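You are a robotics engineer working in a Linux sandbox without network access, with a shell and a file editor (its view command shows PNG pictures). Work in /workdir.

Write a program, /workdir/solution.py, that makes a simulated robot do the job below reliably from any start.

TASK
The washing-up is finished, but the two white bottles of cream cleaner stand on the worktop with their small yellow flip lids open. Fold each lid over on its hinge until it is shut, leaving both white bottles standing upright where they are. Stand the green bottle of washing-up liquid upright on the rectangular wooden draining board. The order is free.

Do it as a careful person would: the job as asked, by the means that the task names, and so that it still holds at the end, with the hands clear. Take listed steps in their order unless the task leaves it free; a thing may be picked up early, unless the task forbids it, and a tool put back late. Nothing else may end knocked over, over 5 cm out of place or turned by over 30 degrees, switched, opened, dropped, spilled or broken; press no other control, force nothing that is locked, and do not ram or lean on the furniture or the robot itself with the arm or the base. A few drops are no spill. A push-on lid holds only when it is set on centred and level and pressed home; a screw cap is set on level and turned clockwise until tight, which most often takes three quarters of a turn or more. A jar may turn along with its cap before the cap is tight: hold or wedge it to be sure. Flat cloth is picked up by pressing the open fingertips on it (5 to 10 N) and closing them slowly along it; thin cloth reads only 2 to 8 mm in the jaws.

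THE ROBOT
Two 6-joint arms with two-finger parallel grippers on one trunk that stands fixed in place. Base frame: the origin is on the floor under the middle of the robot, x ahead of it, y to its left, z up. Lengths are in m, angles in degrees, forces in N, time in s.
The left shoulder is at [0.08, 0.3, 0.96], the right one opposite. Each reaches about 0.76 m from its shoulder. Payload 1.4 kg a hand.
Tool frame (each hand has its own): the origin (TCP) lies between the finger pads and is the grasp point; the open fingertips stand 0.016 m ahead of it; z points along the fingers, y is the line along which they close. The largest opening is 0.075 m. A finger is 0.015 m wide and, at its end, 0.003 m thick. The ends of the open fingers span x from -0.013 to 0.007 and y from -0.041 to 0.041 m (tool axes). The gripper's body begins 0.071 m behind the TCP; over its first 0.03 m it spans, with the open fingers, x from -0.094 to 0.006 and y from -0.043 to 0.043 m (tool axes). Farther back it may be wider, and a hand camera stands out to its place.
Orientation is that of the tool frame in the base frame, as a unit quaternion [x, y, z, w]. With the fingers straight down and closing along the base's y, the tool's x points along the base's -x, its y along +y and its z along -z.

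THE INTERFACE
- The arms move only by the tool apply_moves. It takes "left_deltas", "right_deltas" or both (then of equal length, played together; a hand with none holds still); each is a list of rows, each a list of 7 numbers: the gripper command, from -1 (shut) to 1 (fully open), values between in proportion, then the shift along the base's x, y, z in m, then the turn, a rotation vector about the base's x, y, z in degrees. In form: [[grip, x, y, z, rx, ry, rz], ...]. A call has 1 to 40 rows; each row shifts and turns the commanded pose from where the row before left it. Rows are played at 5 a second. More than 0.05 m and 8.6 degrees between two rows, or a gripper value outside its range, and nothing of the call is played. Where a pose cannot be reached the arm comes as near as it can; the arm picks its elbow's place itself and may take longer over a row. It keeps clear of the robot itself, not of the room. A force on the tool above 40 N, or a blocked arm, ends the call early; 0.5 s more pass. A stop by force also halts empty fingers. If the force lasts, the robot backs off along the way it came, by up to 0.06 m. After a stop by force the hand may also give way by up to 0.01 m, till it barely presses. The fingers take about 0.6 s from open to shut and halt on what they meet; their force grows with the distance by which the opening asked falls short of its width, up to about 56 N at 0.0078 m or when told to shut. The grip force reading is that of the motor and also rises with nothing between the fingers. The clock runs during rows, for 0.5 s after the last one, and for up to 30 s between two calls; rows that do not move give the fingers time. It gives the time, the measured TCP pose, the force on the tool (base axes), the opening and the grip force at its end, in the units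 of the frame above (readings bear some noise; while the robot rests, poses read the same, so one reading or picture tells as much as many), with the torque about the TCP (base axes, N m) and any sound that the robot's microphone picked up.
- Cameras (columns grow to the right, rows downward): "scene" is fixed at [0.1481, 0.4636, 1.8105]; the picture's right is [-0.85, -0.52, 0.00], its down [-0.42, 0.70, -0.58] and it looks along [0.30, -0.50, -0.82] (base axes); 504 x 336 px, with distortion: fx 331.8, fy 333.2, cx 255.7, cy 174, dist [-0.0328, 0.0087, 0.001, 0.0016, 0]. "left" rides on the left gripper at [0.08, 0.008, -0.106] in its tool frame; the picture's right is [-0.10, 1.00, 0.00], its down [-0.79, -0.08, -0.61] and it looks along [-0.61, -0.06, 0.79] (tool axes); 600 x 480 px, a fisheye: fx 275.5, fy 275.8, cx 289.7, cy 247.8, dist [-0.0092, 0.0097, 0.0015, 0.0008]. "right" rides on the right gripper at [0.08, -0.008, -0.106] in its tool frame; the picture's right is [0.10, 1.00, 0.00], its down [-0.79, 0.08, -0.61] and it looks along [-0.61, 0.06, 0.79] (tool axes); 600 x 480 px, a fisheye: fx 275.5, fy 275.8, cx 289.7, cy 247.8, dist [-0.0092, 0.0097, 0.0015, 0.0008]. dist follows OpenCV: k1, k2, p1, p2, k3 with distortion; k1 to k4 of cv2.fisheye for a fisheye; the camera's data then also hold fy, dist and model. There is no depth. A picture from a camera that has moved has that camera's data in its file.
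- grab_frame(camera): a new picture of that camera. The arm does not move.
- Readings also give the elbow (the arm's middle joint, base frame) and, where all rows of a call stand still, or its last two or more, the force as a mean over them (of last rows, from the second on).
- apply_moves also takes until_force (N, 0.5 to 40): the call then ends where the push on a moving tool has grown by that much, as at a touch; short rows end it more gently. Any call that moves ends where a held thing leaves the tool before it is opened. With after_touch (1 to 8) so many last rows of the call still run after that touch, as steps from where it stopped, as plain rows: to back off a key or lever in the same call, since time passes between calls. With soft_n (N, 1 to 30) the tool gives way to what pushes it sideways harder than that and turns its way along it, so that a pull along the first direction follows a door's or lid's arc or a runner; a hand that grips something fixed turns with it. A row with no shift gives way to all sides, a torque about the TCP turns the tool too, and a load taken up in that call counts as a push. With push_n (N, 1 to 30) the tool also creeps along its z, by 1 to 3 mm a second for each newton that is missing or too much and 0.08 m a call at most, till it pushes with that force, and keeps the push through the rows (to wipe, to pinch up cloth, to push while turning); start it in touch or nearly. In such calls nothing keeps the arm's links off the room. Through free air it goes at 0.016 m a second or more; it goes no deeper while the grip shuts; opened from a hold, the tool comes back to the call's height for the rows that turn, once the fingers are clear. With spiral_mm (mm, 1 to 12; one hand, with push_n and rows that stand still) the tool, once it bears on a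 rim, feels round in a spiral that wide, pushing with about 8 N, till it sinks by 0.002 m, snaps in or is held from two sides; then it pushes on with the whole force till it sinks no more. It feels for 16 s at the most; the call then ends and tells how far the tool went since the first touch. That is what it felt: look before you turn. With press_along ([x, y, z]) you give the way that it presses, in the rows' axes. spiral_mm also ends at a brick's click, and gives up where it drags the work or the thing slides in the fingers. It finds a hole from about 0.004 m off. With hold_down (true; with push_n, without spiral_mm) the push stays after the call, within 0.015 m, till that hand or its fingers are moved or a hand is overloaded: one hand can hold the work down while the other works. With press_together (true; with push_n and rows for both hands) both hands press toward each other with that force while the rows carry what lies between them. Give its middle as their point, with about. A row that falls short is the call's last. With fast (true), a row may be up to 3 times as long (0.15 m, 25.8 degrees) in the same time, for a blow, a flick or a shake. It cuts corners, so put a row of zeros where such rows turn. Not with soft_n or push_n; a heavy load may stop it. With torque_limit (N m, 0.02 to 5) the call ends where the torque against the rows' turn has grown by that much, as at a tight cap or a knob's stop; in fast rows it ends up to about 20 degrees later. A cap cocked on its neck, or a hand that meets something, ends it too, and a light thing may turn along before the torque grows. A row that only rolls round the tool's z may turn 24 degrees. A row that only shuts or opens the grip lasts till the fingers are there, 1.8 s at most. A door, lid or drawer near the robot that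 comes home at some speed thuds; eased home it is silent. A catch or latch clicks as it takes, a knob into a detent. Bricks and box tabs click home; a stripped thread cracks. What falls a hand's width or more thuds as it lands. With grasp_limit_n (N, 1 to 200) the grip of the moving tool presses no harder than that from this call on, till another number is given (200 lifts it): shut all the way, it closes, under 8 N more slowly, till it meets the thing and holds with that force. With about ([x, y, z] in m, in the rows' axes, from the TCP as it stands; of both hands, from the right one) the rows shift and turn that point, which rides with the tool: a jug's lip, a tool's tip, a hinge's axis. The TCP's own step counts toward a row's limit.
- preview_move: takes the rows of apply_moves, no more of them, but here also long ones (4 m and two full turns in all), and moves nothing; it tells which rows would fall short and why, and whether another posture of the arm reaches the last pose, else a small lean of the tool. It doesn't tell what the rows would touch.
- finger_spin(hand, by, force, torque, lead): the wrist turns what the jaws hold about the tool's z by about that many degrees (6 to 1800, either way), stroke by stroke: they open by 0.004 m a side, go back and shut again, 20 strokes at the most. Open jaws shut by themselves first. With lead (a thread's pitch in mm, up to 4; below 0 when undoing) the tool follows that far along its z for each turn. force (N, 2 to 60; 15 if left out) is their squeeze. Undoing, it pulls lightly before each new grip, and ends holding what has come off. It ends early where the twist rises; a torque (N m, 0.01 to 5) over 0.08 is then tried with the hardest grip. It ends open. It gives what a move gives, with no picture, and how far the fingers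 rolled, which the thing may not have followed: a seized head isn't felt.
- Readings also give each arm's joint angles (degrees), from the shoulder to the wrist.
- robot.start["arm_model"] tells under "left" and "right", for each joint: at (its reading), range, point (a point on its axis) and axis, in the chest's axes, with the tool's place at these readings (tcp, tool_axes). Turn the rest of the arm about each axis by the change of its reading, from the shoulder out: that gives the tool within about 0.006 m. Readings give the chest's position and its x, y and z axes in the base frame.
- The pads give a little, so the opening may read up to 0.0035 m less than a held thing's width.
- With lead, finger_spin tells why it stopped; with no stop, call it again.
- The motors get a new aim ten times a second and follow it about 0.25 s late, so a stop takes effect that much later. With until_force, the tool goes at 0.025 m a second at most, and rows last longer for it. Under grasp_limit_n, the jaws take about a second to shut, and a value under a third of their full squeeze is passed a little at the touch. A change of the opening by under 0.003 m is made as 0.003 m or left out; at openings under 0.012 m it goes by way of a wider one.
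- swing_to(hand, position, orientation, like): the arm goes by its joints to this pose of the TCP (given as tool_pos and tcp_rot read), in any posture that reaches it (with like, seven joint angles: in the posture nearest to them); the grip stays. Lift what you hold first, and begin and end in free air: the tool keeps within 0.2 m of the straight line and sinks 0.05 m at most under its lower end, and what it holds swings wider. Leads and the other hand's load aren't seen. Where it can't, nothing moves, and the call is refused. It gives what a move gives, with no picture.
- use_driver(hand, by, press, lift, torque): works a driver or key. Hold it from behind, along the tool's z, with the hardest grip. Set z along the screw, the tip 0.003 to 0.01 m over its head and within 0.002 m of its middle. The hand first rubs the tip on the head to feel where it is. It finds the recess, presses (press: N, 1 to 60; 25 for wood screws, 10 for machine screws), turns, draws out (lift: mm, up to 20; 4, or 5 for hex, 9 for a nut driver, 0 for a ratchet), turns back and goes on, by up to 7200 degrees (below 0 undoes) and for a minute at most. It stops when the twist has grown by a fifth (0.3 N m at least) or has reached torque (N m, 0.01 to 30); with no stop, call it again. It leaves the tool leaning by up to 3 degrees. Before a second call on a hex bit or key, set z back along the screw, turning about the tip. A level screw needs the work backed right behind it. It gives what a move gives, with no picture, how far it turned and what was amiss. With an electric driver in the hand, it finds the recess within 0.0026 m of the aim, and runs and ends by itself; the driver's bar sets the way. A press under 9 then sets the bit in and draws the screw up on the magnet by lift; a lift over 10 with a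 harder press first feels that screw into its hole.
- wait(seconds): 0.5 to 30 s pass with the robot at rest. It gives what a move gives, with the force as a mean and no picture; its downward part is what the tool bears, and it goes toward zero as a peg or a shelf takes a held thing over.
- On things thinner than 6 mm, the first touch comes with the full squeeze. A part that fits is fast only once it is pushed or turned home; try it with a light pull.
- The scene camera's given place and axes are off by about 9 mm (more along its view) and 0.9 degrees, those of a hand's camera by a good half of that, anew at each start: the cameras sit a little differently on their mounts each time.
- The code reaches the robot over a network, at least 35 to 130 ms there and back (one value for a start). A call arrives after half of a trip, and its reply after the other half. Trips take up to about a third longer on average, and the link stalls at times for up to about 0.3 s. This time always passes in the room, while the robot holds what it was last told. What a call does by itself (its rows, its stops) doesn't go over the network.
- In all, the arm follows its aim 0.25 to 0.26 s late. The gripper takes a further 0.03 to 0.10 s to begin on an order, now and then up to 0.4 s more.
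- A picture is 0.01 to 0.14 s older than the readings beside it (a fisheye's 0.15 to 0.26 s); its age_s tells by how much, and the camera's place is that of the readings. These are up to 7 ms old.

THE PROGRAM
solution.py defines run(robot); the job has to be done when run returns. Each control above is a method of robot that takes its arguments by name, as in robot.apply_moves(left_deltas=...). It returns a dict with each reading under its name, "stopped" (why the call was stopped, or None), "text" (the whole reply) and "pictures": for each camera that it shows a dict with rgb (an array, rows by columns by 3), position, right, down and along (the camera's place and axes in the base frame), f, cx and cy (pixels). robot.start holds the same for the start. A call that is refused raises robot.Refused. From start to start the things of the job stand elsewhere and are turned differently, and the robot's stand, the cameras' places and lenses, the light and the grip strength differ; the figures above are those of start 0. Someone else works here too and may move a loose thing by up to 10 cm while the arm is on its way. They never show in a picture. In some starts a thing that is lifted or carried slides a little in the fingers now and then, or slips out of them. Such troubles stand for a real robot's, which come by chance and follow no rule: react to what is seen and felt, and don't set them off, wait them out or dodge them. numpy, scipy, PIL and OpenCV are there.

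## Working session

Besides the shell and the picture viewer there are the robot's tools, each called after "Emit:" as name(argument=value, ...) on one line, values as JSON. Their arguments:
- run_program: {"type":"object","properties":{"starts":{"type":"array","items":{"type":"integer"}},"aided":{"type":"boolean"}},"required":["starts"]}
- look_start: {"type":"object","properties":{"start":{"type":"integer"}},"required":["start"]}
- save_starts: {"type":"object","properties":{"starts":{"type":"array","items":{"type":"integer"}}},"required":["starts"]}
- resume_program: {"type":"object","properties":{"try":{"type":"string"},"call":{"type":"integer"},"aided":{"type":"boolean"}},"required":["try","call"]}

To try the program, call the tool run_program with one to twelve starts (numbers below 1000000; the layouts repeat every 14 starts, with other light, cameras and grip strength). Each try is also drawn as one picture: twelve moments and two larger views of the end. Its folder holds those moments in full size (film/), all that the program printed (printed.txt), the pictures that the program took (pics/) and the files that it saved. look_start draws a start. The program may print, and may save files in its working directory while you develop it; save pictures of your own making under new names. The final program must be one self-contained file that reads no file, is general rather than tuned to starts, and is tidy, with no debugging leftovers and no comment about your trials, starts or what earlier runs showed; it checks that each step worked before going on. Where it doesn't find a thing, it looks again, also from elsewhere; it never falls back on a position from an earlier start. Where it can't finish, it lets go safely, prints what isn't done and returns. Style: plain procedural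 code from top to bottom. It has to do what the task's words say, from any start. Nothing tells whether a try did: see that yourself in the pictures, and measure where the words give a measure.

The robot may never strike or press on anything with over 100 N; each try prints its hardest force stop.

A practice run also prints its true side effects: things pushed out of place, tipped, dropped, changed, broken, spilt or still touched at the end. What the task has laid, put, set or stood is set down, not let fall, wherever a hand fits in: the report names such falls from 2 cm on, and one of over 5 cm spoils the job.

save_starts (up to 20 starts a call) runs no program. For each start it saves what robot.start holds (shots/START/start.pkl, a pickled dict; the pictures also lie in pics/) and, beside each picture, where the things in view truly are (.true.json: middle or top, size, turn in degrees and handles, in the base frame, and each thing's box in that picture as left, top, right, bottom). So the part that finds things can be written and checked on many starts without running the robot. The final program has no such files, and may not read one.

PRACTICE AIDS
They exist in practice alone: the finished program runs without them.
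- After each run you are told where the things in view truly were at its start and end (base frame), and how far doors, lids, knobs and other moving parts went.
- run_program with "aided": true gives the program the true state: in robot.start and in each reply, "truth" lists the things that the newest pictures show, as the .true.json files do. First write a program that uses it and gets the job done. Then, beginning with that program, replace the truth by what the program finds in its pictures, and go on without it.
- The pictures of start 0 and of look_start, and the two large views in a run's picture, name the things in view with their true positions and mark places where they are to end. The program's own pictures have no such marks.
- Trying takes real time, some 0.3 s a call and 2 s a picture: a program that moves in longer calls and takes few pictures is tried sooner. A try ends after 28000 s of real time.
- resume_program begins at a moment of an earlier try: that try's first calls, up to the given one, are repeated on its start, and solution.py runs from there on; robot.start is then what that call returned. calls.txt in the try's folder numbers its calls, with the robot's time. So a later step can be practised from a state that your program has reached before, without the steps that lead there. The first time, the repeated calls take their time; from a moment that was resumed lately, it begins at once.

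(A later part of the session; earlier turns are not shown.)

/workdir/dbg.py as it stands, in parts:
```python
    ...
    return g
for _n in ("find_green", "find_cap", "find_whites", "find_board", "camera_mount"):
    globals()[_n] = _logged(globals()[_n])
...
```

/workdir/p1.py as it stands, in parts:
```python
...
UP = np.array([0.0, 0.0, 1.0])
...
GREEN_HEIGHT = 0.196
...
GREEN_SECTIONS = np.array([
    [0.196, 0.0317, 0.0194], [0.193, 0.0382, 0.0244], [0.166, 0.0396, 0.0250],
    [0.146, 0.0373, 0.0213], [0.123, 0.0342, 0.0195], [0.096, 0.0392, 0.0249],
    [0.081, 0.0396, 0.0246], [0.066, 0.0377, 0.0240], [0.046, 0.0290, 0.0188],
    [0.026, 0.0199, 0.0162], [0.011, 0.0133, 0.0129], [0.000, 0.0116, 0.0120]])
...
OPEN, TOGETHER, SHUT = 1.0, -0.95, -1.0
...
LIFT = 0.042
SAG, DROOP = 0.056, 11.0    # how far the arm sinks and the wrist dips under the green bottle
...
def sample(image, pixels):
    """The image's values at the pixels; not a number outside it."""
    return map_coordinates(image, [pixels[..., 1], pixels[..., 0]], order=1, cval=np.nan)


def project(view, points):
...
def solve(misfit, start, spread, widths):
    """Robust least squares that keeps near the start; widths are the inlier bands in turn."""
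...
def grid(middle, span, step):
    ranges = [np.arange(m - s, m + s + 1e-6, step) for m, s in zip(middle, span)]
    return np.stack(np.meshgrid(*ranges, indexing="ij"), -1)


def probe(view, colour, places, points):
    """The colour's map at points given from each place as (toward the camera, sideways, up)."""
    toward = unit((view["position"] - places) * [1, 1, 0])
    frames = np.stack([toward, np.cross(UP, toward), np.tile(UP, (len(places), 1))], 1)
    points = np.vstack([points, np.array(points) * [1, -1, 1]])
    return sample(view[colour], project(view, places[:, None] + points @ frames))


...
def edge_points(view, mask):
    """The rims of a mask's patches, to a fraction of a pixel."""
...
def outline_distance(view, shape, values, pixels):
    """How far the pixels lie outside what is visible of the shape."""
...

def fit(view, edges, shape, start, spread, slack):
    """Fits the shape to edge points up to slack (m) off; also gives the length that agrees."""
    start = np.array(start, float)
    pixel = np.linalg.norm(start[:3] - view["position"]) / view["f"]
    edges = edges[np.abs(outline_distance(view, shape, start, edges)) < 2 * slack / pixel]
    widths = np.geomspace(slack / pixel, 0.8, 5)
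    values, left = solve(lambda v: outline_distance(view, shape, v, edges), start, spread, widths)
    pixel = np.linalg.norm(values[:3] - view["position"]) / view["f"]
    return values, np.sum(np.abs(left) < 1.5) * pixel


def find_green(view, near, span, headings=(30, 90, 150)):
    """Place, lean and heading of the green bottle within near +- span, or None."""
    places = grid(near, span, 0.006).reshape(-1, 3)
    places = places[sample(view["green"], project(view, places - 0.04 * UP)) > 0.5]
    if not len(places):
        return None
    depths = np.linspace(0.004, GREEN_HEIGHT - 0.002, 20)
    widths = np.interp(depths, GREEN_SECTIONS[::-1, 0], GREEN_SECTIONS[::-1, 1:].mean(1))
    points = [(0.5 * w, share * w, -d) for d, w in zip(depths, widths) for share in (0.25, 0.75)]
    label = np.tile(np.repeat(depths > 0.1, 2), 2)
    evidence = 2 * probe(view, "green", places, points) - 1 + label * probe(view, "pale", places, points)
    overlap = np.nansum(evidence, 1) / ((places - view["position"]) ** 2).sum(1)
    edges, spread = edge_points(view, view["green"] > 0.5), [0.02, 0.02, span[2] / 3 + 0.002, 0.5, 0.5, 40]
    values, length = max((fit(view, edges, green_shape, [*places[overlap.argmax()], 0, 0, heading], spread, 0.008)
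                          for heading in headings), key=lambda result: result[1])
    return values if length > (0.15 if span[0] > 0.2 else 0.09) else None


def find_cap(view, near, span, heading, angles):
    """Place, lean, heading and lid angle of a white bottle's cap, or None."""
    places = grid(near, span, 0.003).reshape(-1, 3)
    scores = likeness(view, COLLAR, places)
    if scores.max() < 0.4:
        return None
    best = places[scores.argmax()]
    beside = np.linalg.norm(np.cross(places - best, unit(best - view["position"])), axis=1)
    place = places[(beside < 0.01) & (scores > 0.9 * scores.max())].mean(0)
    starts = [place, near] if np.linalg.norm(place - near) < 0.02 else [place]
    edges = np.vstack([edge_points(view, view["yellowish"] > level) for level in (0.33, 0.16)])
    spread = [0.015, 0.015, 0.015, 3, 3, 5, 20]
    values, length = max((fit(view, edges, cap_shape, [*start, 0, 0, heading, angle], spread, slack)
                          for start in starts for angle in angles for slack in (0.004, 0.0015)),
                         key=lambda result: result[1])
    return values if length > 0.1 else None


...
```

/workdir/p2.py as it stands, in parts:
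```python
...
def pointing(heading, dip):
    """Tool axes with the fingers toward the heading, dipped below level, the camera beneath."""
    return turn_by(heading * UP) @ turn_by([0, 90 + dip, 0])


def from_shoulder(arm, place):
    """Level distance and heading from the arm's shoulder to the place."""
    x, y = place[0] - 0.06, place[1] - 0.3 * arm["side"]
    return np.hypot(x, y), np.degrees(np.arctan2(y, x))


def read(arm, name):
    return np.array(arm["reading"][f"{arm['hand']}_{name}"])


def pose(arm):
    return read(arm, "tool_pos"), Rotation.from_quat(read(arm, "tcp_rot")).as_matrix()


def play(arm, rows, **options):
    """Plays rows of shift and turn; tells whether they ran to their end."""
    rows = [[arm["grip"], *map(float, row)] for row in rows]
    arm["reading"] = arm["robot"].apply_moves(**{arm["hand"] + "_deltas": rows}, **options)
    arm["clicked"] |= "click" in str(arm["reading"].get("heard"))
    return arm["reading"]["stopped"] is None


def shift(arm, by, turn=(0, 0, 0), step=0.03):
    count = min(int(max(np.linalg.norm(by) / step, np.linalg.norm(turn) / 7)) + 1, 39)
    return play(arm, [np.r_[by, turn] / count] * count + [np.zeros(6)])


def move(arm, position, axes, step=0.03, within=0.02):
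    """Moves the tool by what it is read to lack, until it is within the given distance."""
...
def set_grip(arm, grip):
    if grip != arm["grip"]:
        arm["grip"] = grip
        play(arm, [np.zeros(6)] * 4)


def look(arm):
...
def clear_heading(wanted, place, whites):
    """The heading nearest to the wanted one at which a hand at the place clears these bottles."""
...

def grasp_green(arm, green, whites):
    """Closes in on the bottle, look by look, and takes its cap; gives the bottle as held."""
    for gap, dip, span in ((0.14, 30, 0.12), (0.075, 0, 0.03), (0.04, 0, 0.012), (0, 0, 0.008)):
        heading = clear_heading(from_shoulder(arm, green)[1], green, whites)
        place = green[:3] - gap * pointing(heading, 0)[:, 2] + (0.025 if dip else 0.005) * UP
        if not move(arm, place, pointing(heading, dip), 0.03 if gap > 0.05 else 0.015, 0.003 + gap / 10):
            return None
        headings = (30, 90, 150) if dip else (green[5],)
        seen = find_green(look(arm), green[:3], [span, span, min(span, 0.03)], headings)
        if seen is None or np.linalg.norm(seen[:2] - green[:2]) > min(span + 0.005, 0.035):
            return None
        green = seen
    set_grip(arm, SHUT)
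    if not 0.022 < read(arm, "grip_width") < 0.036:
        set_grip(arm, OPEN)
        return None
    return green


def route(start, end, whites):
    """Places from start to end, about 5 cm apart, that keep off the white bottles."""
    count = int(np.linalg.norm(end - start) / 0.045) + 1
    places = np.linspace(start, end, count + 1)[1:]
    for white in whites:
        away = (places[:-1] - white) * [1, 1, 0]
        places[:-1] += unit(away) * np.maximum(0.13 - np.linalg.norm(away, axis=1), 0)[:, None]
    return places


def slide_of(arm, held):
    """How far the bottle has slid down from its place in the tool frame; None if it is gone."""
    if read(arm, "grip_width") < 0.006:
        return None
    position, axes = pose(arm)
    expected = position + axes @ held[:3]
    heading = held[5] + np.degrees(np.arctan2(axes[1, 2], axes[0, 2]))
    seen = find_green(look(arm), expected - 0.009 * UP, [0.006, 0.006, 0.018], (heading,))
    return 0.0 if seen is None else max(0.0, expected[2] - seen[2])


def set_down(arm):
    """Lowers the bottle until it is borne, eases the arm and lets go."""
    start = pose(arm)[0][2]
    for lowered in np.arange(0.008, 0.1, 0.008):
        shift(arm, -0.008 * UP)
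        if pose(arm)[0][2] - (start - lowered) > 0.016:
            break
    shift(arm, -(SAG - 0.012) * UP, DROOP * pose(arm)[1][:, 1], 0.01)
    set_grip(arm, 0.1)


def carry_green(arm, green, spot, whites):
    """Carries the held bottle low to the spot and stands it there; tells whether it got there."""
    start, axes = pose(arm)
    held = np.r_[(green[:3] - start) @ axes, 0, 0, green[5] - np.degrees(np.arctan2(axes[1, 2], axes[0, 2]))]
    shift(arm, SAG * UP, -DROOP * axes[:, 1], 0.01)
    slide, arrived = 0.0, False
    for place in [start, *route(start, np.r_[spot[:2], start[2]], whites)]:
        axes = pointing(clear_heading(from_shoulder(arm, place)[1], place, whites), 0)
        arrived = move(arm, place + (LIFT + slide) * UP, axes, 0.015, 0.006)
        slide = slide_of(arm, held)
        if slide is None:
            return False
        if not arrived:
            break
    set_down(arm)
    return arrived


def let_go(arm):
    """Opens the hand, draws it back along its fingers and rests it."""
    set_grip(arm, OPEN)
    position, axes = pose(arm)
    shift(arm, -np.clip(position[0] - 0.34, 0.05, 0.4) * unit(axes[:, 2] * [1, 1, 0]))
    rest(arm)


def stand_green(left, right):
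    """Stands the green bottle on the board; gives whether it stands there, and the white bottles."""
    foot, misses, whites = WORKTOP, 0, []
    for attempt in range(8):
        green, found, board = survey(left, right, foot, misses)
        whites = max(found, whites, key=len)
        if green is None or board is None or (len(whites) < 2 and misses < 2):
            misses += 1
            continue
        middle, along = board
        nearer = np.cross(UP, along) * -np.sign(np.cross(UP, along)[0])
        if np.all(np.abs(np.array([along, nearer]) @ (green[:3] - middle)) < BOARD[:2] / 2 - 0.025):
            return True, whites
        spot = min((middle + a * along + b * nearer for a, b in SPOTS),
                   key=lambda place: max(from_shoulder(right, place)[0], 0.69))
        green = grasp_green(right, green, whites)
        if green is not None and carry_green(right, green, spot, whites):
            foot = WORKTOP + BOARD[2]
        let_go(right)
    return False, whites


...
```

View /workdir/tmp/m.png

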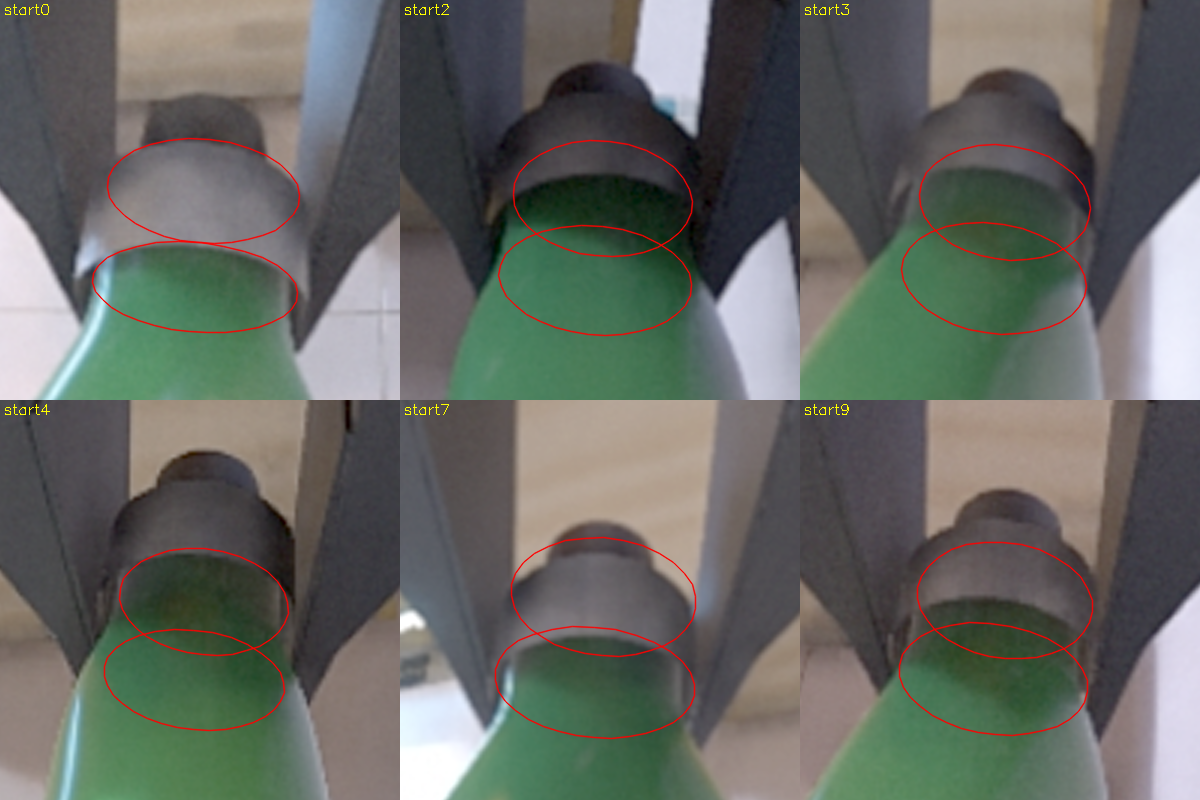

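```bash
cd /workdir && python3 - <<'EOF'
s=open('p1.py').read()
old=s[s.index('def find_green('):s.index('def find_cap(')]
new='''def find_green(view, near, span):
    """Place, lean and heading of the green bottle within near +- span, or None."""
    places = grid(near, span, 0.006).reshape(-1, 3)
    places = places[sample(view["green"], project(view, places - 0.04 * UP)) > 0.5]
    if not len(places):
        return None
    depths = np.linspace(0.004, GREEN_HEIGHT - 0.002, 20)
    widths = np.interp(depths, GREEN_SECTIONS[::-1, 0], GREEN_SECTIONS[::-1, 1:].mean(1))
    points = [(0.5 * w, share * w, -d) for d, w in zip(depths, widths) for share in (0.25, 0.75)]
    label = np.tile(np.repeat(depths > 0.1, 2), 2) * probe(view, "pale", places, points)
    evidence = np.nansum(2 * probe(view, "green", places, points) - 1 + label, 1)
    rays = places - view["position"]
    ray = rays[np.argmax(evidence / (rays ** 2).sum(1))]
    starts = [view["position"] + ray * stretch for stretch in (1, 1.15, 1.3)] + [near]
    starts = [[*start, 0, 0, heading] for start in starts for heading in (30, 90, 150)
              if np.all(np.abs(start - near) < np.add(span, 0.01))]
    spread = [0.02, 0.02, span[2] / 3 + 0.002, 0.5, 0.5, 40]
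    edges = edge_points(view, view["green"] > 0.5)
    values, length = best_fit(view, edges, green_shape, starts, spread, [0.008])
    return values if length > (0.15 if span[0] > 0.2 else 0.09) else None


def neck_depth(view, place):
    """How far below the place the green of a bottle's neck begins."""
    depths = np.arange(-0.015, 0.04, 0.001)
    points = [(0.011, side, -depth) for side in (0.002, 0.006) for depth in depths]
    shown = probe(view, "green", place[None], points).reshape(4, -1).max(0) > 0.5
    return depths[shown.argmax()]


'''
s=s.replace(old,new)
old=s[s.index('def fit('):s.index('def find_green(')]
new='''def fit(view, edges, shape, start, spread, slack):
    """Fits the shape to edge points up to slack (m) off; also gives how many of them agree."""
    start = np.array(start, float)
    slack *= view["f"] / np.linalg.norm(start[:3] - view["position"])
    edges = edges[np.abs(outline_distance(view, shape, start, edges)) < 2 * slack]
    values, left = solve(lambda v: outline_distance(view, shape, v, edges), start, spread,
                         np.geomspace(slack, 0.8, 5))
    return values, np.sum(np.abs(left) < 1.5)


def best_fit(view, edges, shape, starts, spread, slacks):
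    """The best of the fits from these starts, and the length of outline that agrees with it."""
    values, count = max((fit(view, edges, shape, start, spread, slack)
                         for start in starts for slack in slacks), key=lambda found: found[1])
    return values, count * np.linalg.norm(values[:3] - view["position"]) / view["f"]


'''
s=s.replace(old,new)
old=s[s.index('    starts = [place, near] if'):s.index('    return values if length > 0.1 else None')]
new='''    starts = [[*start, 0, 0, heading, angle] for start in (place, near) for angle in angles
              if np.linalg.norm(start - place) < 0.02]
    spread = [0.015, 0.015, 0.015, 3, 3, 5, 20]
    edges = np.vstack([edge_points(view, view["yellowish"] > level) for level in (0.33, 0.16)])
    values, length = best_fit(view, edges, cap_shape, starts, spread, [0.004, 0.0015])
'''
s=s.replace(old,new)
open('p1.py','w').write(s)

s=open('p2.py').read()
s=s.replace('''    """Plays rows of shift and turn; tells whether they ran to their end."""''','''    """Plays rows of shift and turn; tells whether they ran to their end with nothing lost."""''')
s=s.replace('''    return arm["reading"]["stopped"] is None
''','''    emptied = arm["grip"] == SHUT and read(arm, "grip_width") < 0.006
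    return arm["reading"]["stopped"] is None and not emptied
''')
s=s.replace('''    return play(arm, [np.r_[by, turn] / count] * count + [np.zeros(6)])
''','''    rows = [np.r_[by, turn] / count] * count
    if arm["grip"] == SHUT:
        # A loaded arm hangs so far below its aim that a pause within a call counts as a block.
        return all(play(arm, [row]) for row in rows)
    return play(arm, rows + [np.zeros(6)])
''')
old=s[s.index('def grasp_green('):s.index('def route(')]
new='''def grasp_green(arm, green, whites):
    """Closes in on the bottle, look by look, and takes its cap; tells whether it is held."""
    for gap, dip, span in ((0.14, 30, 0.12), (0.075, 0, 0.03), (0.04, 0, 0.012), (0, 0, 0.008)):
        heading = clear_heading(from_shoulder(arm, green)[1], green, whites)
        place = green[:3] - gap * pointing(heading, 0)[:, 2] + (0.025 if dip else 0.005) * UP
        step = 0.03 if gap > 0.05 else 0.015
        if not move(arm, place, pointing(heading, dip), step, 0.003 + gap / 10):
            return False
        seen = find_green(look(arm), green[:3], [span, span, min(span, 0.03)])
        if seen is None or np.linalg.norm(seen[:2] - green[:2]) > min(span + 0.008, 0.035):
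            return False
        green = seen
    set_grip(arm, SHUT)
    return 0.022 < read(arm, "grip_width") < 0.036


'''
s=s.replace(old,new)
old=s[s.index('def slide_of('):s.index('def let_go(')]
new='''def set_down(arm):
    """Lowers the bottle until it is borne and eases the arm."""
    start = pose(arm)[0][2]
    for lowered in np.arange(0.008, 0.1, 0.008):
        if not shift(arm, -0.008 * UP):
            return
        if pose(arm)[0][2] - (start - lowered) > 0.016:
            break
    shift(arm, -(SAG - 0.012) * UP, DROOP * pose(arm)[1][:, 1], 0.015)


def carry_green(arm, spot, whites):
    """Carries the held bottle low to the spot and stands it there; tells whether it got there."""
    start, axes = pose(arm)
    depth = neck_depth(look(arm), start)
    if not shift(arm, SAG * UP, -DROOP * axes[:, 1], 0.02):
        return False
    for place in [start, *route(start, np.r_[spot[:2], start[2]], whites)]:
        slide = max(neck_depth(look(arm), pose(arm)[0]) - depth - 0.003, 0)
        axes = pointing(clear_heading(from_shoulder(arm, place)[1], place, whites), 0)
        if not move(arm, place + (LIFT + slide) * UP, axes, 0.017, 0.006):
            return False
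    set_down(arm)
    return True


'''
s=s.replace(old,new)
s=s.replace('''    """Opens the hand, draws it back along its fingers and rests it."""
    set_grip(arm, OPEN)
''','''    """Opens the hand by halves, draws it back along its fingers and rests it."""
    if arm["grip"] == SHUT:
        set_grip(arm, 0.1)
    set_grip(arm, OPEN)
''')
s=s.replace('''        green = grasp_green(right, green, whites)
        if green is not None and carry_green(right, green, spot, whites):
''','''        if grasp_green(right, green, whites) and carry_green(right, spot, whites):
''')
s=s.replace("for attempt in range(8):\n        green, found","for _ in range(12):\n        green, found").replace("BOARD[:2] / 2 - 0.025","BOARD[:2] / 2 - 0.03")
open('p2.py','w').write(s)
EOF
cat t15.py | head -30
```

```text
from t14 import *
import p1
_fit=p1.fit; LEN=[]
def fit2(*a):
    r=_fit(*a); LEN.append(r[1]); return r
p1.fit=fit2
ims=[]
for run in sys.argv[1:]:
    last=None
    for k,v,x,T in looks(run):
        lids=[t for t in T if 'flip lid' in t['name']]
        ref=x if x is not None else last
        lid=min(lids,key=lambda t:np.linalg.norm(np.array(t['pivot'])-ref[:3])); C=np.array(lid['pivot'])+[0.02,0,-0.002]
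        front=v['R'][2,2]<-0.3; dist=np.linalg.norm(v['position']-ref[:3])
        near=C if front else last[:3]; sp=0.1 if front else 0.035 if dist>0.15 else 0.015
        LEN.clear(); t=time.time(); y=find_cap(v,near,[sp,sp,min(sp,0.04)],0,(5,60,120))
        print(run[9:],k,'F' if front else 'S' if dist>0.15 else 'C',None if y is None else '%s %s lid %.1f/%.1f len %.2f'%(np.round((y[:3]-C)*1000,1),np.round(y[3:6],1),y[6],lid['now'],max(LEN)),'%.1fs'%(time.time()-t))
        if y is not None: last=y
```

```bash
cd /workdir && python3 - <<'EOF'
s=open('p2.py').read()
s=s.replace("slide = max(neck_depth(look(arm), pose(arm)[0]) - depth - 0.003, 0)","slide = np.clip(neck_depth(look(arm), pose(arm)[0]) - depth - 0.003, 0, 0.012)")
open('p2.py','w').write(s)
s=open('dbg.py').read()
s=s.replace('"camera_mount"):','"camera_mount", "neck_depth"):')
open('dbg.py','w').write(s)
s=open('t15.py').read().replace("_fit=p1.fit","_fit=p1.best_fit").replace("p1.fit=fit2","p1.best_fit=fit2")
open('t15.py','w').write(s)
EOF
OMP_NUM_THREADS=1 python3 t15.py 015_start1 019_start3 | cut -c1-110; cat p1.py p2.py dbg.py > solution.py; cp solution.py v020.py; rm p1b.py p1c.py
```

```text
1 50 F [  4.2   3.3 -38.5] [0.8 3.6 0.8] lid 114.4/120.0 len 0.29 0.3s
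1 52 S [ 12.3  -1.8 -25.1] [-0.7  3.8 -0.8] lid 116.6/120.0 len 0.35 0.3s
1 61 C [ 10.8  -0.2 -18. ] [ 0.5  5.3 -4.4] lid 6.2/7.0 len 0.21 0.7s
1 68 C [  9.9   0.6 -19.1] [ 3.   6.  -7.9] lid 6.5/5.2 len 0.20 0.8s
1 72 C [  9.8  -0.9 -17.8] [-0.1  4.8 -2.5] lid 4.1/5.3 len 0.20 0.7s
1 76 C [  9.7   0.1 -19.3] [ 3.1  6.1 -5.8] lid 6.4/5.3 len 0.19 0.7s
1 82 C [  9.8   1.2 -18.9] [  2.5   5.9 -11.5] lid 11.2/10.9 len 0.23 0.8s
1 86 C [ 10.    1.2 -18.5] [ 0.8  5.3 -2.7] lid 4.7/5.3 len 0.19 0.8s
1 91 S [  9.5  -1.6 -24.3] [-2.4  3.2 -3.1] lid -0.2/-0.0 len 0.21 0.5s
1 96 F [  4.    3.  -12.7] [-1.4  1.7  3.7] lid 120.5/120.0 len 0.30 0.3s
1 98 S [ 6.  -3.4 -3.3] [-0.3 -3.2  1.8] lid 117.8/120.0 len 0.31 0.3s
1 107 C [ 7.3 -6.1 -5.4] [-5.7 -0.6 14.7] lid 20.9/19.6 len 0.26 0.8s
1 112 S [ 8.7 -0.7 -6. ] [-2.2 -1.  -1.6] lid 6.5/5.2 len 0.19 0.7s
1 115 S [ 5.2 -4.6 -4.4] [-1.6 -1.9  6.2] lid 5.6/5.2 len 0.22 0.7s
1 120 F [  2.3   1.4 -12.7] [-2.   1.8  0.5] lid 4.6/5.2 len 0.20 0.3s
1 123 S [ 7.1 -2.5 -4.9] [-3.6 -1.8 -0.8] lid 4.4/5.2 len 0.21 0.4s
1 126 C [ 8.8  1.3 -5.9] [-3.4 -0.2 -1.4] lid 8.2/5.2 len 0.19 0.7s
1 131 C [ 9.7 -1.1 -5.6] [-2.7 -0.3 -1.8] lid 7.2/5.2 len 0.19 0.7s
1 138 C [ 9.  -1.4 -7.1] [-2.1 -1.1  1.7] lid 6.1/5.2 len 0.19 0.7s
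1 143 C [ 7.8 -2.6 -4.4] [-1.6 -2.   1.5] lid 5.4/5.2 len 0.19 0.6s
1 148 C [ 7.5 -3.2 -4.3] [-1.  -2.3  1.6] lid 5.4/5.2 len 0.19 0.7s
1 153 C [ 6.4 -3.  -4.8] [-1.6 -1.9  4.6] lid 5.8/5.2 len 0.20 0.7s
1 159 S [ 8.  -1.6 -4.2] [-1.6 -0.6  5.1] lid 6.4/5.2 len 0.22 0.5s
3 56 F [  0.6   3.  -14.9] [ 4.8  0.5 -0.9] lid 113.8/120.0 len 0.29 0.3s
3 59 S [10.3  2.9 -9.4] [ 2.6 -1.2  0.1] lid 119.7/120.0 len 0.30 0.4s
3 67 C [ 11.7  -0.  -10.2] [ 3.4  0.7 -0.5] lid 12.3/11.1 len 0.24 0.7s
3 71 C [ 11.6   0.5 -10.4] [3.5 2.6 2.3] lid 8.5/5.2 len 0.23 0.7s
3 77 S [  8.4   4.3 -10.5] [ 4.5  1.3 -4.5] lid 0.1/0.0 len 0.22 0.8s
3 81 F [  4.8   5.  -14.7] [ 4.5  0.9 -2. ] lid 120.5/120.0 len 0.29 0.3s
3 83 S [15.6  0.4 -7.3] [ 3.4 -1.   0.5] lid 120.9/120.0 len 0.32 0.4s
3 90 C [14.2  0.9 -9.3] [ 2.8 -0.7 -2.5] lid 11.2/9.3 len 0.23 0.7s
3 94 C [13.8 -1.7 -8.2] [  3.2  -1.7 -12.5] lid 5.3/5.2 len 0.24 0.7s
3 100 S [13.   3.4 -8. ] [ 3.4 -0.3 -2.7] lid 1.9/-0.0 len 0.22 0.6s
```

Emit:
run_program(starts=[14,15,16,17,18,19,21,23,24,25,26,27], aided=true)

```text
start 14: the program crashed; ended at 13 s after 12 calls; force stops 0; side effects: none; picture: runs/020_start14/film.png
truly, at the start (base frame, m): cream cleaner flip lid middle [0.517, 0.148, 1.122], turned to 120.0 degrees (shut 0.0, open 150.0); second cream cleaner flip lid middle [0.497, -0.052, 1.122], turned to 120.0 degrees (shut 0.0, open 150.0); washing-up liquid middle [0.523, -0.231, 1.012], turned 124.0 degrees; draining board middle [0.75, -0.112, 0.91], turned -90.0 degrees; cream cleaner middle [0.55, 0.148, 1.003], turned 90.0 degrees; end top drawer middle [0.61, -0.377, 0.735], slid to 0.0 (shut 0.0, open 0.4); cream cleaner middle [0.53, -0.052, 1.003], turned 90.0 degrees
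truly, at the end (base frame, m): cream cleaner flip lid middle [0.517, 0.148, 1.122], turned to 120.0 degrees (shut 0.0, open 150.0); second cream cleaner flip lid middle [0.497, -0.052, 1.122], turned to 120.0 degrees (shut 0.0, open 150.0); washing-up liquid middle [0.523, -0.231, 1.012], turned 124.0 degrees; draining board middle [0.75, -0.112, 0.91], turned -90.0 degrees; cream cleaner middle [0.55, 0.148, 1.003], turned 90.0 degrees; cream cleaner middle [0.53, -0.052, 1.003], turned 90.0 degrees
truly, parts that move: cream cleaner flip lid turns from 0 (shut) to 150 (open) degrees: 120 at the start, 120 to 120 on the way, 120 at the end; second cream cleaner flip lid turns from 0 (shut) to 150 (open) degrees: 120 at the start, 120 to 120 on the way, 120 at the end; end top drawer slides from 0 (shut) to 400 (open) mm: 0 at the start, 0 to 0 on the way, 0 at the end
Traceback (most recent call last):
  File "solution.py", line 685, in run
    _run(_Spy(robot))
    ~~~~^^^^^^^^^^^^^
  File "solution.py", line 634, in run
    standing, whites = stand_green(left, right)
                       ~~~~~~~~~~~^^^^^^^^^^^^^
  File "solution.py", line 530, in stand_green
    green, found, board = survey(left, right, foot, misses)
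                          ~~~~~~^^^^^^^^^^^^^^^^^^^^^^^^^^^
  File "solution.py", line 451, in survey
    greens = [find_green(view, [0.55, -0.1, height], [0.3, 0.6, 0.06 * (view["model"] == "fisheye")])
              ~~~~~~~~~~^^^^^^^^^^^^^^^^^^^^^^^^^^^^^^^^^^^^^^^^^^^^^^^^^^^^^^^^^^^^^^^^^^^^^^^^^^^^^
  File "solution.py", line 679, in g
    out = f(*a, **k); note("    ", f.__name__, out[1] if f.__name__ == "camera_mount" else out); return out
  File "solution.py", line 271, in find_green
    if np.all(np.abs(start - near) < np.add(span, 0.01))]
                     ~~~~~~^~~~~~
TypeError: unsupported operand type(s) for -: 'list' and 'list'

start 15: the program crashed; ended at 14 s after 12 calls; force stops 0; side effects: none; picture: runs/020_start15/film.png
truly, at the start (base frame, m): cream cleaner flip lid middle [0.517, 0.17, 1.122], turned to 120.0 degrees (shut 0.0, open 150.0); second cream cleaner flip lid middle [0.497, -0.03, 1.122], turned to 120.0 degrees (shut 0.0, open 150.0); washing-up liquid middle [0.498, -0.241, 1.012], turned 124.0 degrees; draining board middle [0.75, -0.09, 0.91], turned -90.0 degrees; cream cleaner middle [0.55, 0.17, 1.003], turned 90.0 degrees; end top drawer middle [0.61, -0.277, 0.735], slid to 0.0 (shut 0.0, open 0.4); cream cleaner middle [0.53, -0.03, 1.003], turned 90.0 degrees; sink cupboard right door middle [0.423, 0.198, 0.481], turned to 0.0 degrees (shut 0.0, open 100.0)
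truly, at the end (base frame, m): cream cleaner flip lid middle [0.517, 0.17, 1.122], turned to 120.0 degrees (shut 0.0, open 150.0); second cream cleaner flip lid middle [0.497, -0.03, 1.122], turned to 120.0 degrees (shut 0.0, open 150.0); washing-up liquid middle [0.498, -0.241, 1.012], turned 124.0 degrees; draining board middle [0.75, -0.09, 0.91], turned -90.0 degrees; cream cleaner middle [0.55, 0.17, 1.003], turned 90.0 degrees; cream cleaner middle [0.53, -0.03, 1.003], turned 90.0 degrees; magnetic card middle [0.457, -0.598, 1.13], turned -180.0 degrees; magnetic note pad middle [0.476, -0.598, 1.291], turned -180.0 degrees; microwave timer middle [0.558, -0.303, 1.573], turned to 0.0 degrees (shut 0.0, open 280.0)
truly, parts that move: cream cleaner flip lid turns from 0 (shut) to 150 (open) degrees: 120 at the start, 120 to 120 on the way, 120 at the end; second cream cleaner flip lid turns from 0 (shut) to 150 (open) degrees: 120 at the start, 120 to 120 on the way, 120 at the end; end top drawer slides from 0 (shut) to 400 (open) mm: 0 at the start, 0 to 0 on the way, 0 at the end; sink cupboard right door turns from 0 (shut) to 100 (open) degrees: 0 at the start, 0 to 0 on the way, 0 at the end; microwave timer turns from 0 (shut) to 280 (open) degrees: 0 at the start, 0 to 0 on the way, 0 at the end
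Traceback (most recent call last):
  File "solution.py", line 685, in run
    _run(_Spy(robot))
    ~~~~^^^^^^^^^^^^^
  File "solution.py", line 634, in run
    standing, whites = stand_green(left, right)
                       ~~~~~~~~~~~^^^^^^^^^^^^^
  File "solution.py", line 530, in stand_green
    green, found, board = survey(left, right, foot, misses)
                          ~~~~~~^^^^^^^^^^^^^^^^^^^^^^^^^^^
  File "solution.py", line 451, in survey
    greens = [find_green(view, [0.55, -0.1, height], [0.3, 0.6, 0.06 * (view["model"] == "fisheye")])
              ~~~~~~~~~~^^^^^^^^^^^^^^^^^^^^^^^^^^^^^^^^^^^^^^^^^^^^^^^^^^^^^^^^^^^^^^^^^^^^^^^^^^^^^
  File "solution.py", line 679, in g
    out = f(*a, **k); note("    ", f.__name__, out[1] if f.__name__ == "camera_mount" else out); return out
  File "solution.py", line 271, in find_green
    if np.all(np.abs(start - near) < np.add(span, 0.01))]
                     ~~~~~~^~~~~~
TypeError: unsupported operand type(s) for -: 'list' and 'list'

start 16: the program crashed; ended at 14 s after 12 calls; force stops 0; side effects: none; picture: runs/020_start16/film.png
truly, at the start (base frame, m): cream cleaner flip lid middle [0.517, 0.047, 1.122], turned to 120.0 degrees (shut 0.0, open 150.0); second cream cleaner flip lid middle [0.497, -0.153, 1.122], turned to 120.0 degrees (shut 0.0, open 150.0); washing-up liquid middle [0.54, -0.318, 1.012], turned 2.0 degrees; draining board middle [0.75, -0.213, 0.91], turned -90.0 degrees; cream cleaner middle [0.53, -0.153, 1.003], turned 90.0 degrees; magnetic card middle [0.457, -0.498, 1.13], turned -180.0 degrees; end top drawer middle [0.61, -0.177, 0.735], slid to 0.0 (shut 0.0, open 0.4); cream cleaner middle [0.55, 0.047, 1.003], turned 90.0 degrees;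 magnetic card middle [0.541, -0.498, 1.135], turned 180.0 degrees; sink cupboard right door middle [0.423, 0.298, 0.481], turned to 0.0 degrees (shut 0.0, open 100.0)
truly, at the end (base frame, m): cream cleaner flip lid middle [0.517, 0.047, 1.122], turned to 120.0 degrees (shut 0.0, open 150.0); second cream cleaner flip lid middle [0.497, -0.153, 1.122], turned to 120.0 degrees (shut 0.0, open 150.0); washing-up liquid middle [0.54, -0.318, 1.012], turned 2.0 degrees; draining board middle [0.75, -0.213, 0.91], turned -90.0 degrees; cream cleaner middle [0.53, -0.153, 1.003], turned 90.0 degrees; magnetic card middle [0.457, -0.498, 1.13], turned -180.0 degrees; magnetic note pad middle [0.476, -0.498, 1.291], turned -180.0 degrees; magnetic card middle [0.541, -0.498, 1.135], turned 180.0 degrees; magnetic card middle [0.445, -0.498, 1.425], turned -180.0 degrees; cream cleaner middle [0.55, 0.047, 1.003], turned 90.0 degrees; magnetic landscape picture middle [0.618, -0.498, 1.274], turned -180.0 degrees; microwave timer middle [0.558, -0.203, 1.573], turned to 0.0 degrees (shut 0.0, open 280.0); wooden spatula middle [0.702, -0.106, 1.056], turned 164.0 degrees; magnetic card middle [0.458, -0.498, 1.506], turned -180.0 degrees
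truly, parts that move: cream cleaner flip lid turns from 0 (shut) to 150 (open) degrees: 120 at the start, 120 to 120 on the way, 120 at the end; second cream cleaner flip lid turns from 0 (shut) to 150 (open) degrees: 120 at the start, 120 to 120 on the way, 120 at the end; end top drawer slides from 0 (shut) to 400 (open) mm: 0 at the start, 0 to 0 on the way, 0 at the end; sink cupboard right door turns from 0 (shut) to 100 (open) degrees: 0 at the start, 0 to 0 on the way, 0 at the end; microwave timer turns from 0 (shut) to 280 (open) degrees: 0 at the start, 0 to 0 on the way, 0 at the end
Traceback (most recent call last):
  File "solution.py", line 685, in run
    _run(_Spy(robot))
    ~~~~^^^^^^^^^^^^^
  File "solution.py", line 634, in run
    standing, whites = stand_green(left, right)
                       ~~~~~~~~~~~^^^^^^^^^^^^^
  File "solution.py", line 530, in stand_green
    green, found, board = survey(left, right, foot, misses)
                          ~~~~~~^^^^^^^^^^^^^^^^^^^^^^^^^^^
  File "solution.py", line 451, in survey
    greens = [find_green(view, [0.55, -0.1, height], [0.3, 0.6, 0.06 * (view["model"] == "fisheye")])
              ~~~~~~~~~~^^^^^^^^^^^^^^^^^^^^^^^^^^^^^^^^^^^^^^^^^^^^^^^^^^^^^^^^^^^^^^^^^^^^^^^^^^^^^
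  File "solution.py", line 679, in g
    out = f(*a, **k); note("    ", f.__name__, out[1] if f.__name__ == "camera_mount" else out); return out
  File "solution.py", line 271, in find_green
    if np.all(np.abs(start - near) < np.add(span, 0.01))]
                     ~~~~~~^~~~~~
TypeError: unsupported operand type(s) for -: 'list' and 'list'

start 17: the program crashed; ended at 13 s after 12 calls; force stops 0; side effects: none; picture: runs/020_start17/film.png
truly, at the start (base frame, m): cream cleaner flip lid middle [0.517, 0.264, 1.122], turned to 120.0 degrees (shut 0.0, open 150.0); second cream cleaner flip lid middle [0.497, 0.064, 1.122], turned to 120.0 degrees (shut 0.0, open 150.0); washing-up liquid middle [0.521, -0.265, 1.012], turned -9.0 degrees; draining board middle [0.75, 0.004, 0.91], turned -90.0 degrees; cream cleaner middle [0.55, 0.264, 1.003], turned 90.0 degrees; magnetic card middle [0.457, -0.398, 1.13], turned -180.0 degrees; cream cleaner middle [0.53, 0.064, 1.003], turned 90.0 degrees; magnetic card middle [0.541, -0.398, 1.135], turned 180.0 degrees; end top drawer middle [0.61, -0.077, 0.735], slid to 0.0 (shut 0.0, open 0.4); sink cupboard right door middle [0.423, 0.398, 0.481], turned to 0.0 degrees (shut 0.0, open 100.0)
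truly, at the end (base frame, m): cream cleaner flip lid middle [0.517, 0.264, 1.122], turned to 120.0 degrees (shut 0.0, open 150.0); second cream cleaner flip lid middle [0.497, 0.064, 1.122], turned to 120.0 degrees (shut 0.0, open 150.0); washing-up liquid middle [0.521, -0.265, 1.012], turned -9.0 degrees; draining board middle [0.75, 0.004, 0.91], turned -90.0 degrees; magnetic card middle [0.457, -0.398, 1.13], turned -180.0 degrees; magnetic note pad middle [0.476, -0.398, 1.291], turned -180.0 degrees; magnetic card middle [0.541, -0.398, 1.135], turned 180.0 degrees; magnetic card middle [0.445, -0.398, 1.425], turned -180.0 degrees; cream cleaner middle [0.55, 0.264, 1.003], turned 90.0 degrees; magnetic landscape picture middle [0.618, -0.398, 1.274], turned -180.0 degrees; cream cleaner middle [0.53, 0.064, 1.003], turned 90.0 degrees; magnetic card middle [0.458, -0.398, 1.506], turned -180.0 degrees; magnetic card middle [0.57, -0.398, 1.491], turned -180.0 degrees; magnetic card middle [0.702, -0.398, 1.121], turned 180.0 degrees
truly, parts that move: cream cleaner flip lid turns from 0 (shut) to 150 (open) degrees: 120 at the start, 120 to 120 on the way, 120 at the end; second cream cleaner flip lid turns from 0 (shut) to 150 (open) degrees: 120 at the start, 120 to 120 on the way, 120 at the end; end top drawer slides from 0 (shut) to 400 (open) mm: 0 at the start, 0 to 0 on the way, 0 at the end; sink cupboard right door turns from 0 (shut) to 100 (open) degrees: 0 at the start, 0 to 0 on the way, 0 at the end
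Traceback (most recent call last):
  File "solution.py", line 685, in run
    _run(_Spy(robot))
    ~~~~^^^^^^^^^^^^^
  File "solution.py", line 634, in run
    standing, whites = stand_green(left, right)
                       ~~~~~~~~~~~^^^^^^^^^^^^^
  File "solution.py", line 530, in stand_green
    green, found, board = survey(left, right, foot, misses)
                          ~~~~~~^^^^^^^^^^^^^^^^^^^^^^^^^^^
  File "solution.py", line 451, in survey
    greens = [find_green(view, [0.55, -0.1, height], [0.3, 0.6, 0.06 * (view["model"] == "fisheye")])
              ~~~~~~~~~~^^^^^^^^^^^^^^^^^^^^^^^^^^^^^^^^^^^^^^^^^^^^^^^^^^^^^^^^^^^^^^^^^^^^^^^^^^^^^
  File "solution.py", line 679, in g
    out = f(*a, **k); note("    ", f.__name__, out[1] if f.__name__ == "camera_mount" else out); return out
  File "solution.py", line 271, in find_green
    if np.all(np.abs(start - near) < np.add(span, 0.01))]
                     ~~~~~~^~~~~~
TypeError: unsupported operand type(s) for -: 'list' and 'list'

start 18: the program crashed; ended at 13 s after 12 calls; force stops 0; side effects: none; picture: runs/020_start18/film.png
truly, at the start (base frame, m): cream cleaner flip lid middle [0.517, 0.141, 1.122], turned to 120.0 degrees (shut 0.0, open 150.0); second cream cleaner flip lid middle [0.497, -0.059, 1.122], turned to 120.0 degrees (shut 0.0, open 150.0); washing-up liquid middle [0.514, -0.214, 1.012], turned -156.0 degrees; draining board middle [0.75, -0.119, 0.91], turned -90.0 degrees; magnetic card middle [0.457, -0.398, 1.13], turned -180.0 degrees; cream cleaner middle [0.55, 0.141, 1.003], turned 90.0 degrees; cream cleaner middle [0.53, -0.059, 1.003], turned 90.0 degrees; magnetic card middle [0.541, -0.398, 1.135], turned 180.0 degrees; end top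 drawer middle [0.61, -0.077, 0.735], slid to 0.0 (shut 0.0, open 0.4); sink cupboard right door middle [0.423, 0.398, 0.481], turned to 0.0 degrees (shut 0.0, open 100.0)
truly, at the end (base frame, m): cream cleaner flip lid middle [0.517, 0.141, 1.122], turned to 120.0 degrees (shut 0.0, open 150.0); second cream cleaner flip lid middle [0.497, -0.059, 1.122], turned to 120.0 degrees (shut 0.0, open 150.0); washing-up liquid middle [0.514, -0.214, 1.012], turned -156.0 degrees; draining board middle [0.75, -0.119, 0.91], turned -90.0 degrees; magnetic card middle [0.457, -0.398, 1.13], turned -180.0 degrees; magnetic note pad middle [0.476, -0.398, 1.291], turned -180.0 degrees; magnetic card middle [0.541, -0.398, 1.135], turned 180.0 degrees; magnetic card middle [0.445, -0.398, 1.425], turned -180.0 degrees; cream cleaner middle [0.55, 0.141, 1.003], turned 90.0 degrees; cream cleaner middle [0.53, -0.059, 1.003], turned 90.0 degrees; magnetic landscape picture middle [0.618, -0.398, 1.274], turned -180.0 degrees; magnetic card middle [0.458, -0.398, 1.506], turned -180.0 degrees; magnetic card middle [0.57, -0.398, 1.491], turned -180.0 degrees; magnetic card middle [0.702, -0.398, 1.121], turned 180.0 degrees
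truly, parts that move: cream cleaner flip lid turns from 0 (shut) to 150 (open) degrees: 120 at the start, 120 to 120 on the way, 120 at the end; second cream cleaner flip lid turns from 0 (shut) to 150 (open) degrees: 120 at the start, 120 to 120 on the way, 120 at the end; end top drawer slides from 0 (shut) to 400 (open) mm: 0 at the start, 0 to 0 on the way, 0 at the end; sink cupboard right door turns from 0 (shut) to 100 (open) degrees: 0 at the start, 0 to 0 on the way, 0 at the end; microwave timer turns from 0 (shut) to 280 (open) degrees: 0 at the start, 0 to 0 on the way, 0 at the end
Traceback (most recent call last):
  File "solution.py", line 685, in run
    _run(_Spy(robot))
    ~~~~^^^^^^^^^^^^^
  File "solution.py", line 634, in run
    standing, whites = stand_green(left, right)
                       ~~~~~~~~~~~^^^^^^^^^^^^^
  File "solution.py", line 530, in stand_green
    green, found, board = survey(left, right, foot, misses)
                          ~~~~~~^^^^^^^^^^^^^^^^^^^^^^^^^^^
  File "solution.py", line 451, in survey
    greens = [find_green(view, [0.55, -0.1, height], [0.3, 0.6, 0.06 * (view["model"] == "fisheye")])
              ~~~~~~~~~~^^^^^^^^^^^^^^^^^^^^^^^^^^^^^^^^^^^^^^^^^^^^^^^^^^^^^^^^^^^^^^^^^^^^^^^^^^^^^
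  File "solution.py", line 679, in g
    out = f(*a, **k); note("    ", f.__name__, out[1] if f.__name__ == "camera_mount" else out); return out
  File "solution.py", line 271, in find_green
    if np.all(np.abs(start - near) < np.add(span, 0.01))]
                     ~~~~~~^~~~~~
TypeError: unsupported operand type(s) for -: 'list' and 'list'

start 19: the program crashed; ended at 13 s after 12 calls; force stops 0; side effects: none; picture: runs/020_start19/film.png
truly, at the start (base frame, m): cream cleaner flip lid middle [0.517, 0.141, 1.122], turned to 120.0 degrees (shut 0.0, open 150.0); second cream cleaner flip lid middle [0.497, -0.059, 1.122], turned to 120.0 degrees (shut 0.0, open 150.0); washing-up liquid middle [0.506, -0.163, 1.012], turned -82.0 degrees; draining board middle [0.75, -0.119, 0.91], turned -90.0 degrees; cream cleaner middle [0.55, 0.141, 1.003], turned 90.0 degrees; cream cleaner middle [0.53, -0.059, 1.003], turned 90.0 degrees; magnetic card middle [0.457, -0.498, 1.13], turned -180.0 degrees; end top drawer middle [0.61, -0.177, 0.735], slid to 0.0 (shut 0.0, open 0.4); magnetic card middle [0.541, -0.498, 1.135], turned 180.0 degrees; sink cupboard right door middle [0.423, 0.298, 0.481], turned to 0.0 degrees (shut 0.0, open 100.0)
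truly, at the end (base frame, m): cream cleaner flip lid middle [0.517, 0.141, 1.122], turned to 120.0 degrees (shut 0.0, open 150.0); second cream cleaner flip lid middle [0.497, -0.059, 1.122], turned to 120.0 degrees (shut 0.0, open 150.0); washing-up liquid middle [0.506, -0.163, 1.012], turned -82.0 degrees; draining board middle [0.75, -0.119, 0.91], turned -90.0 degrees; cream cleaner middle [0.55, 0.141, 1.003], turned 90.0 degrees; magnetic card middle [0.457, -0.498, 1.13], turned -180.0 degrees; cream cleaner middle [0.53, -0.059, 1.003], turned 90.0 degrees; magnetic note pad middle [0.476, -0.498, 1.291], turned -180.0 degrees; magnetic card middle [0.445, -0.498, 1.425], turned -180.0 degrees; magnetic card middle [0.541, -0.498, 1.135], turned 180.0 degrees; magnetic landscape picture middle [0.618, -0.498, 1.274], turned -180.0 degrees; magnetic card middle [0.458, -0.498, 1.506], turned -180.0 degrees
truly, parts that move: cream cleaner flip lid turns from 0 (shut) to 150 (open) degrees: 120 at the start, 120 to 120 on the way, 120 at the end; second cream cleaner flip lid turns from 0 (shut) to 150 (open) degrees: 120 at the start, 120 to 120 on the way, 120 at the end; end top drawer slides from 0 (shut) to 400 (open) mm: 0 at the start, 0 to 0 on the way, 0 at the end; sink cupboard right door turns from 0 (shut) to 100 (open) degrees: 0 at the start, 0 to 0 on the way, 0 at the end
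Traceback (most recent call last):
  File "solution.py", line 685, in run
    _run(_Spy(robot))
    ~~~~^^^^^^^^^^^^^
  File "solution.py", line 634, in run
    standing, whites = stand_green(left, right)
                       ~~~~~~~~~~~^^^^^^^^^^^^^
  File "solution.py", line 530, in stand_green
    green, found, board = survey(left, right, foot, misses)
                          ~~~~~~^^^^^^^^^^^^^^^^^^^^^^^^^^^
  File "solution.py", line 451, in survey
    greens = [find_green(view, [0.55, -0.1, height], [0.3, 0.6, 0.06 * (view["model"] == "fisheye")])
              ~~~~~~~~~~^^^^^^^^^^^^^^^^^^^^^^^^^^^^^^^^^^^^^^^^^^^^^^^^^^^^^^^^^^^^^^^^^^^^^^^^^^^^^
  File "solution.py", line 679, in g
    out = f(*a, **k); note("    ", f.__name__, out[1] if f.__name__ == "camera_mount" else out); return out
  File "solution.py", line 271, in find_green
    if np.all(np.abs(start - near) < np.add(span, 0.01))]
                     ~~~~~~^~~~~~
TypeError: unsupported operand type(s) for -: 'list' and 'list'

start 21: the program crashed; ended at 14 s after 12 calls; force stops 0; side effects: none; picture: runs/020_start21/film.png
truly, at the start (base frame, m): cream cleaner flip lid middle [0.517, 0.21, 1.122], turned to 120.0 degrees (shut 0.0, open 150.0); second cream cleaner flip lid middle [0.497, 0.01, 1.122], turned to 120.0 degrees (shut 0.0, open 150.0); washing-up liquid middle [0.459, -0.127, 1.012], turned -64.0 degrees; draining board middle [0.75, -0.05, 0.91], turned -90.0 degrees; cream cleaner middle [0.55, 0.21, 1.003], turned 90.0 degrees; end top drawer middle [0.61, -0.277, 0.735], slid to 0.0 (shut 0.0, open 0.4); cream cleaner middle [0.53, 0.01, 1.003], turned 90.0 degrees; magnetic card middle [0.457, -0.598, 1.13], turned -180.0 degrees; sink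 cupboard right door middle [0.423, 0.198, 0.481], turned to 0.0 degrees (shut 0.0, open 100.0)
truly, at the end (base frame, m): cream cleaner flip lid middle [0.517, 0.21, 1.122], turned to 120.0 degrees (shut 0.0, open 150.0); second cream cleaner flip lid middle [0.497, 0.01, 1.122], turned to 120.0 degrees (shut 0.0, open 150.0); washing-up liquid middle [0.459, -0.127, 1.012], turned -64.0 degrees; draining board middle [0.75, -0.05, 0.91], turned -90.0 degrees; cream cleaner middle [0.55, 0.21, 1.003], turned 90.0 degrees; cream cleaner middle [0.53, 0.01, 1.003], turned 90.0 degrees; magnetic card middle [0.457, -0.598, 1.13], turned -180.0 degrees; magnetic note pad middle [0.476, -0.598, 1.291], turned -180.0 degrees
truly, parts that move: cream cleaner flip lid turns from 0 (shut) to 150 (open) degrees: 120 at the start, 120 to 120 on the way, 120 at the end; second cream cleaner flip lid turns from 0 (shut) to 150 (open) degrees: 120 at the start, 120 to 120 on the way, 120 at the end; end top drawer slides from 0 (shut) to 400 (open) mm: 0 at the start, 0 to 0 on the way, 0 at the end; sink cupboard right door turns from 0 (shut) to 100 (open) degrees: 0 at the start, 0 to 0 on the way, 0 at the end
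Traceback (most recent call last):
  File "solution.py", line 685, in run
    _run(_Spy(robot))
    ~~~~^^^^^^^^^^^^^
  File "solution.py", line 634, in run
    standing, whites = stand_green(left, right)
                       ~~~~~~~~~~~^^^^^^^^^^^^^
  File "solution.py", line 530, in stand_green
    green, found, board = survey(left, right, foot, misses)
                          ~~~~~~^^^^^^^^^^^^^^^^^^^^^^^^^^^
  File "solution.py", line 451, in survey
    greens = [find_green(view, [0.55, -0.1, height], [0.3, 0.6, 0.06 * (view["model"] == "fisheye")])
              ~~~~~~~~~~^^^^^^^^^^^^^^^^^^^^^^^^^^^^^^^^^^^^^^^^^^^^^^^^^^^^^^^^^^^^^^^^^^^^^^^^^^^^^
  File "solution.py", line 679, in g
    out = f(*a, **k); note("    ", f.__name__, out[1] if f.__name__ == "camera_mount" else out); return out
  File "solution.py", line 271, in find_green
    if np.all(np.abs(start - near) < np.add(span, 0.01))]
                     ~~~~~~^~~~~~
TypeError: unsupported operand type(s) for -: 'list' and 'list'

start 23: the program crashed; ended at 12 s after 12 calls; force stops 0; side effects: none; picture: runs/020_start23/film.png
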